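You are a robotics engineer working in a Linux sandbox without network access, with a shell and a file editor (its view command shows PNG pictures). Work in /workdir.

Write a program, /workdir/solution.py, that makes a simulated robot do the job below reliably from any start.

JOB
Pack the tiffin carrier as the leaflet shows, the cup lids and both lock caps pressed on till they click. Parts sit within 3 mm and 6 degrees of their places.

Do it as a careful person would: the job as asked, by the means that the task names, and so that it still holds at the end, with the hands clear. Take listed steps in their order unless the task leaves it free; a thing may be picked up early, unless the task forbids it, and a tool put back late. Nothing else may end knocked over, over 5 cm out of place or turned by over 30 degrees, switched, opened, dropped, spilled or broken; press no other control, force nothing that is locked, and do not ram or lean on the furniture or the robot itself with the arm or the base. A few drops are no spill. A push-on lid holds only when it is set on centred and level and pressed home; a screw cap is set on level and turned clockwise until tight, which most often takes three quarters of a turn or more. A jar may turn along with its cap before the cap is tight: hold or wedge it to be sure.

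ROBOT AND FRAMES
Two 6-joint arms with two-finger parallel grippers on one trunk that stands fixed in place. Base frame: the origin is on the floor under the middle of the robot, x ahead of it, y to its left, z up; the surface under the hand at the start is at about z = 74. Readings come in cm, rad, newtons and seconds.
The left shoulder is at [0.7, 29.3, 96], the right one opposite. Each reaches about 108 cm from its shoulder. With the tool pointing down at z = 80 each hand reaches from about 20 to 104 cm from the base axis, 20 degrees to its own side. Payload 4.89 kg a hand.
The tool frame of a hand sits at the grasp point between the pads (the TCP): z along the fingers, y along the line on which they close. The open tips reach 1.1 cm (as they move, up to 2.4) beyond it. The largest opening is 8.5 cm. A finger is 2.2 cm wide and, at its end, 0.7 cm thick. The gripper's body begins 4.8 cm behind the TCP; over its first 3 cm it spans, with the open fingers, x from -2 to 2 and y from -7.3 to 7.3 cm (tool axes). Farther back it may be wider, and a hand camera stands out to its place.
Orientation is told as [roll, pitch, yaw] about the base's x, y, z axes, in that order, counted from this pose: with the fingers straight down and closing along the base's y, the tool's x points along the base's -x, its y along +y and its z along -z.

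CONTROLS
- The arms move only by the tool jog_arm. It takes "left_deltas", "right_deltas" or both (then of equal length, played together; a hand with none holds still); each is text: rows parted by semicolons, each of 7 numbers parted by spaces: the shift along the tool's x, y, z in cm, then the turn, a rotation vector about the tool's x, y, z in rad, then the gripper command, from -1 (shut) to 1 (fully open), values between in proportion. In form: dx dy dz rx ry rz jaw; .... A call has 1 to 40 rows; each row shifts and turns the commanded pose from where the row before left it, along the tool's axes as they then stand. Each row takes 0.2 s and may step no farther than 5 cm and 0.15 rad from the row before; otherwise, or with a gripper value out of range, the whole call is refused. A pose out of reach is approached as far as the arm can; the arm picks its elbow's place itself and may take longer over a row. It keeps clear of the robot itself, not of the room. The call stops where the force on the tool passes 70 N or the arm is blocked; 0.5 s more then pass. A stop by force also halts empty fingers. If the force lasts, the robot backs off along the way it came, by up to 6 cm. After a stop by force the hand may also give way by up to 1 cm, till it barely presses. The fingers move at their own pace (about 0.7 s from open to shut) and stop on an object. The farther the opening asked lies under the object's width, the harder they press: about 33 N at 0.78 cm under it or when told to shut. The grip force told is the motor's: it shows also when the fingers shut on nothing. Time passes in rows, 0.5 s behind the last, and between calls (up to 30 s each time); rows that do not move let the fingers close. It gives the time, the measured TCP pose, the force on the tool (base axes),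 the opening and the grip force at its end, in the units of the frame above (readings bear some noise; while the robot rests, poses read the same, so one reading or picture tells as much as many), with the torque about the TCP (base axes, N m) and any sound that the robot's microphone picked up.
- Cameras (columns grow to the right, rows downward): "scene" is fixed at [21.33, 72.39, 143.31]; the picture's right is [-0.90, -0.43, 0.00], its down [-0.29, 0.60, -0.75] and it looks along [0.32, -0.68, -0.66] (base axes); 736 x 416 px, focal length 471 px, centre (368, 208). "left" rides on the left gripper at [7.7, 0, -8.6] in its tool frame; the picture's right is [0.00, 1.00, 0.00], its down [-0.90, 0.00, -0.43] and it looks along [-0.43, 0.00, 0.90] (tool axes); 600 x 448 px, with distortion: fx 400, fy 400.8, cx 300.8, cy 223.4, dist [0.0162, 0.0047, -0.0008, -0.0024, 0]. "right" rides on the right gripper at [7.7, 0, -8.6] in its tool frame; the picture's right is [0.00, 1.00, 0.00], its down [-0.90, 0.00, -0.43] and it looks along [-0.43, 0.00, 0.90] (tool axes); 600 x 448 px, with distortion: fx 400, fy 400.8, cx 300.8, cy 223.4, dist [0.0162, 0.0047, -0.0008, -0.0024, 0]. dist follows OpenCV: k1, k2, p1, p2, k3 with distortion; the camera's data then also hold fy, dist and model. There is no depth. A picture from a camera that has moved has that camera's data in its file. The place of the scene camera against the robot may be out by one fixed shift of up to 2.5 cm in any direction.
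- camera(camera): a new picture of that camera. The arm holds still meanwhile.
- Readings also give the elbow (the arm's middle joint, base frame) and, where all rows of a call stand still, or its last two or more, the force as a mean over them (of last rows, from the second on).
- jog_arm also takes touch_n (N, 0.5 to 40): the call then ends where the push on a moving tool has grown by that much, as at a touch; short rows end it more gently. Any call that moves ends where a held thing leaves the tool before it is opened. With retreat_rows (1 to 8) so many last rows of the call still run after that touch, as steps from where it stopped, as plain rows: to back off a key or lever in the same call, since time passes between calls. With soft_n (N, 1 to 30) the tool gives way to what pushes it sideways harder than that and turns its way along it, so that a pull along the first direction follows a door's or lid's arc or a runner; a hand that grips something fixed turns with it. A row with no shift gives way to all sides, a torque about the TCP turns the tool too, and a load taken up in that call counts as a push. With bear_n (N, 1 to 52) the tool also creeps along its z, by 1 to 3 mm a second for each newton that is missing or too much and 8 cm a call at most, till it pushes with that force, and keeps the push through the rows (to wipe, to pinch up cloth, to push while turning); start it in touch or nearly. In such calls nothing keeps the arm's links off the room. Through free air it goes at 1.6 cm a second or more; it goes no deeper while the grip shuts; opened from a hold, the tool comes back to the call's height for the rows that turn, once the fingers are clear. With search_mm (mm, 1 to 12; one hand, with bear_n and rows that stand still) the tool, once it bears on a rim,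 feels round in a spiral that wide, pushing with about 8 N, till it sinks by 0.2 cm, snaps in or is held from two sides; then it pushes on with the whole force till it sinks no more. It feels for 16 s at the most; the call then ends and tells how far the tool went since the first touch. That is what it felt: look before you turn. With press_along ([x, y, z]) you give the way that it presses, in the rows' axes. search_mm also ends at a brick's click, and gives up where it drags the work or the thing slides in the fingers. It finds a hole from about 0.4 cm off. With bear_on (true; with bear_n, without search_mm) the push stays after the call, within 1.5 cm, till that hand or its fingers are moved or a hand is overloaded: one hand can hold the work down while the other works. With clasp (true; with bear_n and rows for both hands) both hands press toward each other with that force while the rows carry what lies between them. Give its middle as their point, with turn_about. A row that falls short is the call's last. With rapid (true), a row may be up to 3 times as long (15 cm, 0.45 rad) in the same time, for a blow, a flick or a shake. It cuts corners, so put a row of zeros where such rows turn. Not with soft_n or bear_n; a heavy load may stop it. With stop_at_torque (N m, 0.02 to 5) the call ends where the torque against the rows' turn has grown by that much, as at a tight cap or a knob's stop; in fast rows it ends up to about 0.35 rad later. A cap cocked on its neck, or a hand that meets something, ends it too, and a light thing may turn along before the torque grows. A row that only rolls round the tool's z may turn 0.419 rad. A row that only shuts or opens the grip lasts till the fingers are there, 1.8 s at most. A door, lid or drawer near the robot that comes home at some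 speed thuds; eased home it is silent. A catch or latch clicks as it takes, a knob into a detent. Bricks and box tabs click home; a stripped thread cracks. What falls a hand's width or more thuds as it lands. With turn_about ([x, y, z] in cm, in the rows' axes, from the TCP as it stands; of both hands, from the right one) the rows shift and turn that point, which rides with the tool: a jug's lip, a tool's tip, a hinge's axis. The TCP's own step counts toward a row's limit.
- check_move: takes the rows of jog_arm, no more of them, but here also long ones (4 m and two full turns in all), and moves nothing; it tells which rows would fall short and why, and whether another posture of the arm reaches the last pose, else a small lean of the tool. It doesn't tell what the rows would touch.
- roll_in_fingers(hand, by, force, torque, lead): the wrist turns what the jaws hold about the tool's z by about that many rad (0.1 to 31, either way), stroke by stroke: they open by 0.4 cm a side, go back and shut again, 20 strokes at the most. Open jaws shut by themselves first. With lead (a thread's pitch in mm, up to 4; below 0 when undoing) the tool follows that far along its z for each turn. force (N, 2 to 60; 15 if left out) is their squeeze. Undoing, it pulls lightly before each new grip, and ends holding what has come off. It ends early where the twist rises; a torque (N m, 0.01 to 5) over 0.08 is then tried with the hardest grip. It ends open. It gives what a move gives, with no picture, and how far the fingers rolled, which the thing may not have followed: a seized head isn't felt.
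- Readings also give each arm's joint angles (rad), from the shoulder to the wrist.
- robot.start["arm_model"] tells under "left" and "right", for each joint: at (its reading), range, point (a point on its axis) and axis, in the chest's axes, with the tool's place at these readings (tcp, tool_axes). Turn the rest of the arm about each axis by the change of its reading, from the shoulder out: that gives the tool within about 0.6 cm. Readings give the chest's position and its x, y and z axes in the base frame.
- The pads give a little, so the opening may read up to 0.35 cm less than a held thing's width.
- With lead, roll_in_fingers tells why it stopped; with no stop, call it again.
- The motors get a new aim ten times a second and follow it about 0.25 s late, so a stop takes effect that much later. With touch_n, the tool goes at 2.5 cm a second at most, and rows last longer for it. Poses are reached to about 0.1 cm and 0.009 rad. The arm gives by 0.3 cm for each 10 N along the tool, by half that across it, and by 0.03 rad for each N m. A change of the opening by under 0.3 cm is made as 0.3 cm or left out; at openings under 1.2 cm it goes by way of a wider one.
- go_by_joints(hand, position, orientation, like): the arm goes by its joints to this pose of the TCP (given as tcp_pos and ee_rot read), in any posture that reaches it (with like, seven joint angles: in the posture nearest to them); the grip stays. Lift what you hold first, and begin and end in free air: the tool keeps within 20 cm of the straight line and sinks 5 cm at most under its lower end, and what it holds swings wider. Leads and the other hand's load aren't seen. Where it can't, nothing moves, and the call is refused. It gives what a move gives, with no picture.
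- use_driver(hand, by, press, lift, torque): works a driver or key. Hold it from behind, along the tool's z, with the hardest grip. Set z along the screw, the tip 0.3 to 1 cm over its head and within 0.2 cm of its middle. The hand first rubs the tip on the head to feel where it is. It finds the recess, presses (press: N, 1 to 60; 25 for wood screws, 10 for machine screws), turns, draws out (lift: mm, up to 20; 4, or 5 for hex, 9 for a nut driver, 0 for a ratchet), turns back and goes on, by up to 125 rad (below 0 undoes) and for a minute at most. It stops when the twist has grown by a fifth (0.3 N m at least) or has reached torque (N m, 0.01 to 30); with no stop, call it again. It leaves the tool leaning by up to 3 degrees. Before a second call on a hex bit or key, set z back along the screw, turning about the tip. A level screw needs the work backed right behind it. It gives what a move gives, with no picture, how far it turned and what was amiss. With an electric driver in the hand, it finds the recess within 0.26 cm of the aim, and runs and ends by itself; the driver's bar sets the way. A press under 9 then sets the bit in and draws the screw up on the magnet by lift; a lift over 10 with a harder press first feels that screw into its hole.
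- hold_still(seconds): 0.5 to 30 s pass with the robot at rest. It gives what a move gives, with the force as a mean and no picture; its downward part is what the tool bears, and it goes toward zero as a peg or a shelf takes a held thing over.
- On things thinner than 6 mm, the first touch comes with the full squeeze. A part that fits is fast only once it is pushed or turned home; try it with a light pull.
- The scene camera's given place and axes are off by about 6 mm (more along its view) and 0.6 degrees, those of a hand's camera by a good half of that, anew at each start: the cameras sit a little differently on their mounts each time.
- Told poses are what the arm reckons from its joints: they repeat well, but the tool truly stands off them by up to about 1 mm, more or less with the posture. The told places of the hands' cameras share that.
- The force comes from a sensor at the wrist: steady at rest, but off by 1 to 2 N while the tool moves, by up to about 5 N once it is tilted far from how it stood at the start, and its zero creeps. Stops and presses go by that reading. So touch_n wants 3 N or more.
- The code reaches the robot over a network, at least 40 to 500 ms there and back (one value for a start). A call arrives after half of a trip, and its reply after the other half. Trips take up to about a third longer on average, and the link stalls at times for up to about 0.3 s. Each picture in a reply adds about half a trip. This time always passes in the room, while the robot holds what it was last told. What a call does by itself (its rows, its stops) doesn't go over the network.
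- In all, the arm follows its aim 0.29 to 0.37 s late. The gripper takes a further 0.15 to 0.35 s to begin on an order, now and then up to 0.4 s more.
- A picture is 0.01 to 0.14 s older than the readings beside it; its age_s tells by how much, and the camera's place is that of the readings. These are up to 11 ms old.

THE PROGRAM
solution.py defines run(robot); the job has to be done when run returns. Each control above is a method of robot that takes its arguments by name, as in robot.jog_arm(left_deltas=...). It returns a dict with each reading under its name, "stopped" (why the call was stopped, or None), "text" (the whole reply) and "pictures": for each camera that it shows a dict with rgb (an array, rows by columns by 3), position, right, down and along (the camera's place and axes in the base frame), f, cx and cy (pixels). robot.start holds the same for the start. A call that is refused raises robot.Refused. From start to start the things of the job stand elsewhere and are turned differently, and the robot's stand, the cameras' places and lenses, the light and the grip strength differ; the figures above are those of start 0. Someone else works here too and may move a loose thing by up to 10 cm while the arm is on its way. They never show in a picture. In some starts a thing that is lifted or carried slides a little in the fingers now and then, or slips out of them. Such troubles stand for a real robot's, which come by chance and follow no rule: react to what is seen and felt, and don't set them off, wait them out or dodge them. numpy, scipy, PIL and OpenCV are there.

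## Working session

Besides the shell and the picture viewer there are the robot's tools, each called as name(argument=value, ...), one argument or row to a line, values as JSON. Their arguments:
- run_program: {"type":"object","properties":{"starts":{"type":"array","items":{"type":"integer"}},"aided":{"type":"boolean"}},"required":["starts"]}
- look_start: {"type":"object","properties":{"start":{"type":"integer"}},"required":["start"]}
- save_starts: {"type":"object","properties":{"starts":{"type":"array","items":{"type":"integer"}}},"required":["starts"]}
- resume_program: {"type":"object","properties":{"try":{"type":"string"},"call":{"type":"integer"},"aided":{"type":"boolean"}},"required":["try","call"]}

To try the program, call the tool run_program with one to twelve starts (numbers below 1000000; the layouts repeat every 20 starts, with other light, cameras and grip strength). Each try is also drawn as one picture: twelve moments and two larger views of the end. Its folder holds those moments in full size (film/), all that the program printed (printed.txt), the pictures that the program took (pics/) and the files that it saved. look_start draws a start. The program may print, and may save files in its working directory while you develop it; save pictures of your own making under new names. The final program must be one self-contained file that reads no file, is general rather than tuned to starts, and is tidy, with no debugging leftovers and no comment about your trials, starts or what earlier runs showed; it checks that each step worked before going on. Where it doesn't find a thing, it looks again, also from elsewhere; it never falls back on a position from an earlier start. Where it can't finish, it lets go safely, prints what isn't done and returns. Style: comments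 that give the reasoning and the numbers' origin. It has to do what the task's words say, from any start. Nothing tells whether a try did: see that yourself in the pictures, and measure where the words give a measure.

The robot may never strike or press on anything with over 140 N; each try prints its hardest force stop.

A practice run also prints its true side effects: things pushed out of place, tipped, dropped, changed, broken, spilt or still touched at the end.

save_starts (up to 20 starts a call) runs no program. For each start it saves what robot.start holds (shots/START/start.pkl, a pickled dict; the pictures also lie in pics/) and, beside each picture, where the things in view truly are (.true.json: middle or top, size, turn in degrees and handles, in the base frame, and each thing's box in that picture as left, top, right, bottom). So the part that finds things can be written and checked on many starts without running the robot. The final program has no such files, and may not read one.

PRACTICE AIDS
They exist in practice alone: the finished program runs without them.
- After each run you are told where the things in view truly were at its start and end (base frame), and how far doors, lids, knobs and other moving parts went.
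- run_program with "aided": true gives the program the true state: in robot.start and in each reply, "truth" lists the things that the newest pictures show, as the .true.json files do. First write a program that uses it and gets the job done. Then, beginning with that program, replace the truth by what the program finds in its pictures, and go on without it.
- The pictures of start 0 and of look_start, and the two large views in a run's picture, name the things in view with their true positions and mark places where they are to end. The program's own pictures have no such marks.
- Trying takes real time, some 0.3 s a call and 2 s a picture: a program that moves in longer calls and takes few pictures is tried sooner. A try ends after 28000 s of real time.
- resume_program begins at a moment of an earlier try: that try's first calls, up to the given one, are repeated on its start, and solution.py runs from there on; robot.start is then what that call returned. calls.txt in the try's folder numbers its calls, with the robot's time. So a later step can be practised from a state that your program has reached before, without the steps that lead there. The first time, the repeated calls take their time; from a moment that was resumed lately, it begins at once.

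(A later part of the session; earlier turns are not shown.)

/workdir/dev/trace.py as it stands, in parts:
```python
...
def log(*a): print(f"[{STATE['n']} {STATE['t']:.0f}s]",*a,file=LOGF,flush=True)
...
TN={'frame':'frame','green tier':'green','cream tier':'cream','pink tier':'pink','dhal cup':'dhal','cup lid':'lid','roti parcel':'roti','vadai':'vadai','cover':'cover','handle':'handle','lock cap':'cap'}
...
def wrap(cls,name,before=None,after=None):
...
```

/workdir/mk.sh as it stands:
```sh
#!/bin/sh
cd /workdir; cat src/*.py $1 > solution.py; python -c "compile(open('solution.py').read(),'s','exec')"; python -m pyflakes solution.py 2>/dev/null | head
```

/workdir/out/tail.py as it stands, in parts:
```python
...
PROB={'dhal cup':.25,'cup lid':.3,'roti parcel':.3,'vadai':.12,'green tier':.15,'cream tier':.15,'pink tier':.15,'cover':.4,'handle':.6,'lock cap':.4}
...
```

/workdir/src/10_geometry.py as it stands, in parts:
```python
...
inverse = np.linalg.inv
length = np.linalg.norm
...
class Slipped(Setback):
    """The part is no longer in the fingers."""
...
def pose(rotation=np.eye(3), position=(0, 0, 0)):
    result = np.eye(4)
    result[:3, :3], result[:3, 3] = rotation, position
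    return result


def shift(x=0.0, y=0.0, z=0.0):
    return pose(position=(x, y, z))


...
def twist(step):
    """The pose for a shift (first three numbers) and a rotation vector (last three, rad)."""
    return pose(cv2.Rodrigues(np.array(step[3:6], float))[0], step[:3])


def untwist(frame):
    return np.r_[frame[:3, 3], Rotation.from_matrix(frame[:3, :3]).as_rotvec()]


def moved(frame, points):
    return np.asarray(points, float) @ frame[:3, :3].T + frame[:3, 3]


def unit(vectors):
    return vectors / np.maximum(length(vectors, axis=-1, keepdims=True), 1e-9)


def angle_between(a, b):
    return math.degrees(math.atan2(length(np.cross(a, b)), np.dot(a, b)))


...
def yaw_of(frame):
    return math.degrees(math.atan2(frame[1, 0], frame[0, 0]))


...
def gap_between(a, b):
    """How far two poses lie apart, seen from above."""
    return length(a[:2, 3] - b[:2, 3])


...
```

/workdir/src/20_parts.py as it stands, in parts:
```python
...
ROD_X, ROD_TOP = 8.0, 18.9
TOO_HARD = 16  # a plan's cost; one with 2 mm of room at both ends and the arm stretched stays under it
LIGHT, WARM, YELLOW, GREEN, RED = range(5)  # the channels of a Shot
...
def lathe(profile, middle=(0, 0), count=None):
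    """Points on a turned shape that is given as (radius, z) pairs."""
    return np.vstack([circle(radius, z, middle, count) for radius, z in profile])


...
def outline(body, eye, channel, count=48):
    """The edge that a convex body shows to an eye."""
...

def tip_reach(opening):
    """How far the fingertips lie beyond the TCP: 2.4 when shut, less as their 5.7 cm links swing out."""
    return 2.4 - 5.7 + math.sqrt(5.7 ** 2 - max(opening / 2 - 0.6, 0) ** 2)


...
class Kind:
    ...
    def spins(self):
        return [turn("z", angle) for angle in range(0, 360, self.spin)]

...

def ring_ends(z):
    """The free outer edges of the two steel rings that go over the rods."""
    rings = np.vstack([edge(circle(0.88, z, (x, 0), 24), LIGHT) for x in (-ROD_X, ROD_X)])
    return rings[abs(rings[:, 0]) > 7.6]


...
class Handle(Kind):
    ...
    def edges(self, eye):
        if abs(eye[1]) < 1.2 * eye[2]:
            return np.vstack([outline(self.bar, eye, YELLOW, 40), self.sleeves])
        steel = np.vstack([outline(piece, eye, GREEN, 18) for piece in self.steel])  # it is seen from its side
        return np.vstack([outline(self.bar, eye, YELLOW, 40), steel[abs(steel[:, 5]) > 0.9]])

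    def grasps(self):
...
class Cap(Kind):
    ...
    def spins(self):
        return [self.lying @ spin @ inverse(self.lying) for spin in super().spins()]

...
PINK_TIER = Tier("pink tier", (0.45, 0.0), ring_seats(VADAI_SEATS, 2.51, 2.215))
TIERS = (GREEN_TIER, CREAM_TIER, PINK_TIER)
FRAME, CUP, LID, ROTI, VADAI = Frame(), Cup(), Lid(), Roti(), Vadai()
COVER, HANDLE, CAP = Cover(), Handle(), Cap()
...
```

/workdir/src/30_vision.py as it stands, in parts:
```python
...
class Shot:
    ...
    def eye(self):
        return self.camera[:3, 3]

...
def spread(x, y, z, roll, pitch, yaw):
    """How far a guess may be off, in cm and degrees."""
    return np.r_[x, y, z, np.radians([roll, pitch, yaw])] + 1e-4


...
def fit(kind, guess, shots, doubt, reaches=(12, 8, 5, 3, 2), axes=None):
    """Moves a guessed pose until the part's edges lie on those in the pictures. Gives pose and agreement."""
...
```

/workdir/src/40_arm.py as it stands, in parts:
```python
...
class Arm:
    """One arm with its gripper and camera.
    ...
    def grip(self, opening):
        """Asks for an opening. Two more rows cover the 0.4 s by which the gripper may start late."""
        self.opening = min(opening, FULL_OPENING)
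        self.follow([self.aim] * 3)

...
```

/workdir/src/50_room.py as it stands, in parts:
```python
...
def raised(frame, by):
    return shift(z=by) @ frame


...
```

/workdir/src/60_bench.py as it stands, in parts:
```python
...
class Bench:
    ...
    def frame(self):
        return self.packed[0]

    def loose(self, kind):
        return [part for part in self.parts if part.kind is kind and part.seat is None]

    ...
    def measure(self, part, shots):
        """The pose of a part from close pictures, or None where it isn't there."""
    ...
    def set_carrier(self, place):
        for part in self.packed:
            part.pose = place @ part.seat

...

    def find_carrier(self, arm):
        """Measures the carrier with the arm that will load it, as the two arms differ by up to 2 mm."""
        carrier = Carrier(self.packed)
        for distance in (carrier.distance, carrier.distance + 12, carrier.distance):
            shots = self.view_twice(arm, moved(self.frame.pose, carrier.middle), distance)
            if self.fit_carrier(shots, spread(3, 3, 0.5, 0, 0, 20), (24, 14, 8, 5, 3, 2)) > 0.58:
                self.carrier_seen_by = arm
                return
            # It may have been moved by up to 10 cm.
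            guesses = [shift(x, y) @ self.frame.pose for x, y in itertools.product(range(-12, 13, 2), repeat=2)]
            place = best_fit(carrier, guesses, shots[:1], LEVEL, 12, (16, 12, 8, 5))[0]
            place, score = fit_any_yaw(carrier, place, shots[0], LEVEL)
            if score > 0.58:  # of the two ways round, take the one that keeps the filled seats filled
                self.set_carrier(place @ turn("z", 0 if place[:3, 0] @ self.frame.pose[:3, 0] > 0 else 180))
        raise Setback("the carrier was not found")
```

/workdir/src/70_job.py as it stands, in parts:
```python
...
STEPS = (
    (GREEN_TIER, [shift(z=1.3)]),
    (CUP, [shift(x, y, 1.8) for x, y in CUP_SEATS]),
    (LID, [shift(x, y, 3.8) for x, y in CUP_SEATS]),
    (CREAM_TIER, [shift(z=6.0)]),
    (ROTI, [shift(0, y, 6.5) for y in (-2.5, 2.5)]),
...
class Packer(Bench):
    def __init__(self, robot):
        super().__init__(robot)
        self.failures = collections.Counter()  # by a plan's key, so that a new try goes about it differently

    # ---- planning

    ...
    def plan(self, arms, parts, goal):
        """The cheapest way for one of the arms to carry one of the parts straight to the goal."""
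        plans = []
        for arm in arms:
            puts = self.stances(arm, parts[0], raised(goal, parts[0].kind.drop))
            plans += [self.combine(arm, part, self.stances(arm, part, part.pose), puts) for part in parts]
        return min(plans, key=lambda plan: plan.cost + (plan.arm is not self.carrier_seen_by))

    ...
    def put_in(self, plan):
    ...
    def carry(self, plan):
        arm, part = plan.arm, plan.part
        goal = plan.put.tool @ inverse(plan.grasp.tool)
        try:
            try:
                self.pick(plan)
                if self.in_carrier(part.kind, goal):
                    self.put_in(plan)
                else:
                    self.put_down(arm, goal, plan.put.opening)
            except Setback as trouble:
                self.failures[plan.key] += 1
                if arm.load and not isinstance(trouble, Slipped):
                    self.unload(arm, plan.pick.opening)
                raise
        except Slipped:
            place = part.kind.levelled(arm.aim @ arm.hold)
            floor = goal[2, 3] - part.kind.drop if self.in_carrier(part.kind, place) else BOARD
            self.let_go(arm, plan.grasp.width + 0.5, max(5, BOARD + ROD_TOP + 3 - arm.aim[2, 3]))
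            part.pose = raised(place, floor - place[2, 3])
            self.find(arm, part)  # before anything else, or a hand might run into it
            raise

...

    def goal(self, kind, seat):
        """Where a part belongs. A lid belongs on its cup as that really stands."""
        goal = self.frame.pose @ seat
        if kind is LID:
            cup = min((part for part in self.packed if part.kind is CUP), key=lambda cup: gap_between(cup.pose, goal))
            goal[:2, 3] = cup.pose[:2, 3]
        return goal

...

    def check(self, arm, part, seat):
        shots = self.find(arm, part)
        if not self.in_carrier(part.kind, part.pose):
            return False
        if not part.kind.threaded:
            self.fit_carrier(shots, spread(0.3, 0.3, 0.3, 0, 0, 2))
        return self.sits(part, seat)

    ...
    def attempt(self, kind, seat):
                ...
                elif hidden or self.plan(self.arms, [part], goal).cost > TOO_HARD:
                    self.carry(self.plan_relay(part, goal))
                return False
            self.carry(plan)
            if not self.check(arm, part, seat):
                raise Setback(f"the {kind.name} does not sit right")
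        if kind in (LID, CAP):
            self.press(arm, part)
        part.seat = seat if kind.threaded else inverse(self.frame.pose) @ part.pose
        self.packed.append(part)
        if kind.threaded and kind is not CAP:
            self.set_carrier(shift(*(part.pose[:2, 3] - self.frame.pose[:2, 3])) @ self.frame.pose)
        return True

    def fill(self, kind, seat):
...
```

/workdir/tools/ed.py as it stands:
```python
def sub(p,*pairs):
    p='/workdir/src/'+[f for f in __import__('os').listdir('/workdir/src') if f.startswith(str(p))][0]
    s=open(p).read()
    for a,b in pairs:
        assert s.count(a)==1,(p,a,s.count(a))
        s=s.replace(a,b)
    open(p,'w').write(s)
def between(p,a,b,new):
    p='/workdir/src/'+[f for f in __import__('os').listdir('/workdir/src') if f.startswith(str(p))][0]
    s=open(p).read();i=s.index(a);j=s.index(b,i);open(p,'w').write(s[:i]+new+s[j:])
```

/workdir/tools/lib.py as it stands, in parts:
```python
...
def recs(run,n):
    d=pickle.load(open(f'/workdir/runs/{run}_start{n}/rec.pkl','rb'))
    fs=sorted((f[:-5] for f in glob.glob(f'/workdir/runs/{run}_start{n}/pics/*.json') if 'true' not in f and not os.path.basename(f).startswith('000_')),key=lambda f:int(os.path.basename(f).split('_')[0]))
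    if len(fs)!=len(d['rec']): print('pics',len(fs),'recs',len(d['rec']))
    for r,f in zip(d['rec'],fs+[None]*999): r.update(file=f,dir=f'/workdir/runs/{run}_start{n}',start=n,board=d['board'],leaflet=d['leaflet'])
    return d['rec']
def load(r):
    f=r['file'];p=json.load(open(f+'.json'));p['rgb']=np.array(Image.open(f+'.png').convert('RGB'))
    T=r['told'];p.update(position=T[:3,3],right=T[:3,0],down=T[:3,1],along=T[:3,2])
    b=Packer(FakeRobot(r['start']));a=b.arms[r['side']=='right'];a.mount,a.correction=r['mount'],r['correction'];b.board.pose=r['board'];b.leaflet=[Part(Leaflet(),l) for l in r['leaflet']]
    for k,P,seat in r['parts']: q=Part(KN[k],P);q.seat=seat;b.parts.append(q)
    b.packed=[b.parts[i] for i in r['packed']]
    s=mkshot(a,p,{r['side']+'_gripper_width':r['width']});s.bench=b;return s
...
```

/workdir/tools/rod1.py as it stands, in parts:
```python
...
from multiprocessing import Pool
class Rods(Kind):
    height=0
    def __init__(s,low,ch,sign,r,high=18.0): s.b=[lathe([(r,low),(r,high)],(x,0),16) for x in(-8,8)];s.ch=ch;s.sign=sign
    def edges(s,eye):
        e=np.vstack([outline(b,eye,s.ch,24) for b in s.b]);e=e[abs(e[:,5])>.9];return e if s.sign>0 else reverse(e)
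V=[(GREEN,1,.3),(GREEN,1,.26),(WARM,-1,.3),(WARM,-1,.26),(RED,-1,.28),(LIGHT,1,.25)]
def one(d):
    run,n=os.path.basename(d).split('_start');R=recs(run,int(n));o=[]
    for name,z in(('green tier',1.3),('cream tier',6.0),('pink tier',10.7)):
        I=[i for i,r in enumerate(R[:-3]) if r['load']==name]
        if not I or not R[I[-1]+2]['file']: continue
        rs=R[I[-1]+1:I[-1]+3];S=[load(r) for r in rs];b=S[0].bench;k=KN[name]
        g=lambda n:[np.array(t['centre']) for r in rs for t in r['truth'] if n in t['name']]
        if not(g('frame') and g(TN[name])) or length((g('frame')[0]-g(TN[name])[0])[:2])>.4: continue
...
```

```bash
cd /workdir; export OMP_NUM_THREADS=1 OPENBLAS_NUM_THREADS=1; grep -h "does not sit right" runs/0{20,23,24,30,31,32,33,34}_start*/printed.txt runs/03[23]_start*/log.txt 2>/dev/null | sed 's/.*the \([a-z]* *[a-z]*\) does.*/\1/' | sort | uniq -c; grep -l "vadai does not sit\|roti parcel does not sit" runs/*/log.txt
cat > out/e.py <<'E'
exec(open('tools/ed.py').read())
sub(20,('''def ring_ends(z):''','''class Rods(Kind):
    """The frame's rods from a height up, which stand out in grey against the board."""

    height = 0

    def __init__(self, low):
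        self.rods = [lathe([(0.3, low), (0.3, min(low + 6.5, ROD_TOP - 0.9))], (x, 0), 16) for x in (-ROD_X, ROD_X)]

    def edges(self, eye):
        return flanks(self.rods, eye)


def ring_ends(z):'''),
('''def tip_reach(opening):''','''def flanks(posts, eye):
    """The long edges of upright steel cylinders, which are less red than the board."""
    edges = np.vstack([outline(post, eye, GREEN, 22) for post in posts])
    return edges[abs(edges[:, 5]) > 0.9]


def tip_reach(opening):'''),
('''        if abs(eye[1]) < 1.2 * eye[2]:
            return np.vstack([outline(self.bar, eye, YELLOW, 40), self.sleeves])
        steel = np.vstack([outline(piece, eye, GREEN, 18) for piece in self.steel])  # it is seen from its side
        return np.vstack([outline(self.bar, eye, YELLOW, 40), steel[abs(steel[:, 5]) > 0.9]])
''','''        from_above = abs(eye[1]) < 1.2 * eye[2]
        return np.vstack([outline(self.bar, eye, YELLOW, 40), self.sleeves if from_above else flanks(self.steel, eye)])
'''))
sub(60,('''    def find_carrier(self, arm):''','''    def seat_on_rods(self, arm, tier, seat):
        """How a tier really sits, within its 1.4 mm of play on the rods, by two slanting pictures at right angles."""
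        place = shift(*(tier.pose[:2, 3] - self.frame.pose[:2, 3])) @ self.frame.pose @ seat
        shots, taken = [], np.zeros(3)
        for _ in range(2):  # along a diagonal, both rods have the board behind them
            shots.append(self.view(arm, moved(place, (0, 0, 5)), 25, lambda way, _: (
                abs(angle_between(way, (0, 0, 1)) - 40) + 30 * np.ptp(abs(way @ place[:3, :2])) + 100 * abs(way @ taken)), tier))
            taken = unit((shots[0].eye - tier.middle) * (1, 1, 0))
        place = fit(tier.kind, place, shots, spread(0.3, 0.3, 0.3, 0, 0, 2), (8, 5, 3, 2))[0]
        rods = Rods(seat[2, 3] + 5.5)  # from where they are clear of the tier's eyes
        self.set_carrier(fit(rods, place @ inverse(seat), shots, spread(0.1, 0.1, 0, 0, 0, 0.6), (5, 3, 2, 2))[0])
        return inverse(self.frame.pose) @ place

    def find_carrier(self, arm):'''))
between(70,'''    def goal(self, kind, seat):''','''    def check(self''','''    def goals(self, kind, seat):
        """Where a part belongs. Food has one place by the frame and one by its tier as that really sits."""
        if kind.threaded:
            return [self.frame.pose @ seat]
        tier = [part for part in self.packed if part.kind in TIERS][-1]
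        in_tier = tier.pose @ raised(seat, -tier.seat[2, 3])
        if kind is LID:
            cup = min((part for part in self.packed if part.kind is CUP), key=lambda cup: gap_between(cup.pose, in_tier))
            in_tier[:2, 3] = cup.pose[:2, 3]
        return [in_tier, self.frame.pose @ seat] if kind in (ROTI, VADAI) else [in_tier]

    def goal(self, kind, seat):
        """Half way between the part's places."""
        goals = self.goals(kind, seat)
        return goals[0] @ twist(untwist(inverse(goals[0]) @ goals[-1]) / 2)

    def sits(self, part, seat):
        """Whether a part, as last measured, is at its place: within 3 mm and 6 degrees, less a margin."""
        kind, goal = part.kind, self.goal(part.kind, seat)
        aside = max(length((part.middle - moved(place, kind.middle))[:2]) for place in self.goals(kind, seat))
        swing = min(math.degrees(length(untwist(inverse(goal @ spin) @ part.pose)[3:])) for spin in kind.spins())
        if kind is CAP:  # till it is pressed, it may lean on its rod by twice as much
            swing = angle_between(part.pose[:3, 0], goal[:3, 0]) / 2
        elif kind is VADAI:  # down in its ring it can only lie flat, and its outline hardly tells a tilt
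            swing = 0
        elif kind.spin < 180:
            swing = angle_between(part.pose[:3, 2], goal[:3, 2])
        if swing > 5 or abs(part.middle - moved(goal, kind.middle))[2] > 0.4:
            return False
        if kind.threaded:  # the rods hold it, and the frame may have given a little
            return aside < 0.5
        # The measure scatters by 0.35 mm. Its margin is given up only where setting the part anew can't help.
        return aside < 0.23 or aside < 0.31 and (
            kind in (CUP, LID) or self.carries[part] > 3 or self.plan(self.arms, [part], goal).cost > TOO_HARD)

''')
sub(70,('''        self.failures = collections.Counter()  # by a plan's key, so that a new try goes about it differently
''','''        self.failures = collections.Counter()  # by a plan's key, so that a new try goes about it differently
        self.carries = collections.Counter()   # how often each part was put in
'''),
('''                    self.put_in(plan)
''','''                    self.put_in(plan)
                    self.carries[part] += 1
'''),
('''        part.seat = seat if kind.threaded else inverse(self.frame.pose) @ part.pose
        self.packed.append(part)
        if kind.threaded and kind is not CAP:
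            self.set_carrier(shift(*(part.pose[:2, 3] - self.frame.pose[:2, 3])) @ self.frame.pose)
        return True
''','''        if kind in TIERS:
            seat = self.seat_on_rods(arm, part, seat)
        elif kind in (COVER, HANDLE):  # from now on they are what shows of the carrier
            self.set_carrier(shift(*(part.pose[:2, 3] - self.frame.pose[:2, 3])) @ self.frame.pose)
        part.seat = seat if kind.threaded else inverse(self.frame.pose) @ part.pose
        part.pose = self.frame.pose @ part.seat
        self.packed.append(part)
        return True
'''))
E
python3 out/e.py
cat >> dev/trace.py <<'E'
def _tt(n):
    c=[t for t in STATE['truth'] if n in t['name']];return np.array(c[0]['centre']) if c else np.full(3,np.nan)
wrap(Packer,'seat_on_rods',None,lambda s,r,x,arm,tier,seat: log('  rods sc %.2f'%STATE['score'],'off',s.frame.pose[:2,:2]@r[:2,3],'%.1f'%yaw_of(r),'true',(_tt(TN[tier.kind.name])-_tt('frame'))[:2]))
E
cat > dev/slips2.py <<'E'

# ---- injected drops at lift-off or on the way (after trace.py); PROB is set by the file before
INJ=dict(rng=None,seen=set(),rows=None)
_pick2=Packer.pick
def pick2(self,plan):
    INJ['rows']=None
    rng=INJ['rng']=INJ['rng'] or np.random.default_rng(SEED+int(abs(self.arms[0].mount[0,3])*1e7+abs(self.arms[1].correction[0,3])*1e7)%1000000)
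    key=len(self.packed);hit=key not in INJ['seen'] and rng.random()<PROB.get(plan.part.kind.name,0);INJ['seen'].add(key);early=rng.random()<.5
    if hit and early: INJ['rows']=rng.uniform(.6,1)
    _pick2(self,plan)
    if hit and not early: INJ['rows']=rng.uniform(.1,.8)
Packer.pick=pick2
_follow=Arm.follow
def follow(self,tools,**o):
    if self.load and not o and len(tools)>6 and INJ['rows'] is not None:
        k=max(1,int(INJ['rows']*len(tools)));INJ['rows']=None
        _follow(self,tools[:k]);kind=self.load.kind;load=self.load;self.load=None;self.grip(self.width+1.2);self.load=load
        log('=== DROP',kind.name,'at',moved(self.aim@self.hold,kind.middle),'from frame',moved(inverse(STATE['b'].frame.pose),moved(self.aim@self.hold,kind.middle)))
        raise Slipped(f'(test) {kind.name} dropped')
    return _follow(self,tools,**o)
Arm.follow=follow
_print=print
def print(*a,**k):
    if k: _print(*a,**k)
    elif not str(a[0]).startswith('Trying'): _print(str(a[0])[:70])
E
(cat dev/trace.py; echo "SEED=0;PROB={'handle':.75}"; cat dev/slips2.py) > out/tail.py; ./mk.sh out/tail.py; cat > tools/u10.py <<'E'
exec(open('/workdir/tools/lib.py').read())
R=recs('034',222);i=[i for i,r in enumerate(R) if r['load']=='pink tier'][-1];S=[load(r) for r in R[i+1:i+3]];b=S[0].bench;p=b.loose(PINK_TIER)[0];p.pose=b.measure(p,S);a=S[0].arm
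it=iter([S[1],S[1]])
def view(arm,target,d,dislike,without=None):
    print(min((dislike(unit(np.array([math.cos(t),math.sin(t),z])),None),round(math.degrees(t)),z) for t in np.arange(0,6.28,.1) for z in(.8,1.2,2)));return next(it)
b.view=view;p.seat=b.seat_on_rods(a,p,shift(z=10.7));print(p.seat);p.pose=b.frame.pose@p.seat;b.packed.append(p);print(b.goals(VADAI,STEPS[6][1][0]),b.goal(VADAI,STEPS[6][1][0]))
v=b.loose(VADAI)[0];v.pose=shift(.2,0,0)@b.goal(VADAI,STEPS[6][1][0]);print(b.sits(v,STEPS[6][1][0]),b.plan(b.arms,[v],b.goal(VADAI,STEPS[6][1][0])).cost)
E
python3 tools/u10.py
```

```text
      2 lock cap
      8 vadai
runs/013_start13/log.txt
runs/013_start2/log.txt
runs/013_start5/log.txt
runs/013_start8/log.txt
runs/019_start16/log.txt
runs/020_start12/log.txt
runs/024_start15/log.txt
runs/024_start33/log.txt
runs/024_start40/log.txt
runs/024_start7/log.txt
runs/030_start158/log.txt
(np.float64(0.47400544722006543), 218, 1.2)
(np.float64(5.346166806867269), 29, 1.2)
[[ 1.    0.    0.    0.1 ]
 [-0.    1.   -0.   -0.01]
 [-0.    0.    1.   10.7 ]
 [ 0.    0.    0.    1.  ]]
[array([[  0.99,   0.12,  -0.  ,  79.63],
       [ -0.12,   0.99,   0.  , -10.2 ],
       [  0.  ,  -0.  ,   1.  ,  86.32],
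       [  0.  ,   0.  ,   0.  ,   1.  ]]), array([[  0.99,   0.12,  -0.  ,  79.54],
       [ -0.12,   0.99,   0.  , -10.19],
       [  0.  ,  -0.  ,   1.  ,  86.32],
       [  0.  ,   0.  ,   0.  ,   1.  ]])] [[  0.99   0.12  -0.    79.59]
 [ -0.12   0.99   0.   -10.2 ]
 [  0.    -0.     1.    86.32]
 [  0.     0.     0.     1.  ]]
False 13.12240244189012
```

```bash
cd /workdir; ls; ls runs | tail -20; cp -r src bak/src_035; wc -l src/*; tail -30 solution.py
```

```text
bak
dev
lg.sh
mk.sh
out
pics
runs
shots
solution.py
src
start0
tools
033_start212
033_start213
033_start214
033_start215
033_start216
033_start217
033_start218
033_start219
034_start200
034_start218
034_start220
034_start221
034_start222
034_start223
034_start224
034_start225
034_start226
034_start227
034_start228
034_start229
    10 src/00_head.py
    89 src/10_geometry.py
   468 src/20_parts.py
   293 src/30_vision.py
   203 src/40_arm.py
   144 src/50_room.py
   339 src/60_bench.py
   475 src/70_job.py
  2021 total
        b=STATE['b'];pickle.dump(dict(rec=REC,board=b.board.pose,leaflet=[l.pose for l in b.leaflet]),open('rec.pkl','wb'));log('real',round(time.time()-t0))
def _tt(n):
    c=[t for t in STATE['truth'] if n in t['name']];return np.array(c[0]['centre']) if c else np.full(3,np.nan)
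wrap(Packer,'seat_on_rods',None,lambda s,r,x,arm,tier,seat: log('  rods sc %.2f'%STATE['score'],'off',s.frame.pose[:2,:2]@r[:2,3],'%.1f'%yaw_of(r),'true',(_tt(TN[tier.kind.name])-_tt('frame'))[:2]))
SEED=0;PROB={'handle':.75}

# ---- injected drops at lift-off or on the way (after trace.py); PROB is set by the file before
INJ=dict(rng=None,seen=set(),rows=None)
_pick2=Packer.pick
def pick2(self,plan):
    INJ['rows']=None
    rng=INJ['rng']=INJ['rng'] or np.random.default_rng(SEED+int(abs(self.arms[0].mount[0,3])*1e7+abs(self.arms[1].correction[0,3])*1e7)%1000000)
    key=len(self.packed);hit=key not in INJ['seen'] and rng.random()<PROB.get(plan.part.kind.name,0);INJ['seen'].add(key);early=rng.random()<.5
    if hit and early: INJ['rows']=rng.uniform(.6,1)
    _pick2(self,plan)
    if hit and not early: INJ['rows']=rng.uniform(.1,.8)
Packer.pick=pick2
_follow=Arm.follow
def follow(self,tools,**o):
    if self.load and not o and len(tools)>6 and INJ['rows'] is not None:
        k=max(1,int(INJ['rows']*len(tools)));INJ['rows']=None
        _follow(self,tools[:k]);kind=self.load.kind;load=self.load;self.load=None;self.grip(self.width+1.2);self.load=load
        log('=== DROP',kind.name,'at',moved(self.aim@self.hold,kind.middle),'from frame',moved(inverse(STATE['b'].frame.pose),moved(self.aim@self.hold,kind.middle)))
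        raise Slipped(f'(test) {kind.name} dropped')
    return _follow(self,tools,**o)
Arm.follow=follow
_print=print
def print(*a,**k):
    if k: _print(*a,**k)
    elif not str(a[0]).startswith('Trying'): _print(str(a[0])[:70])
```

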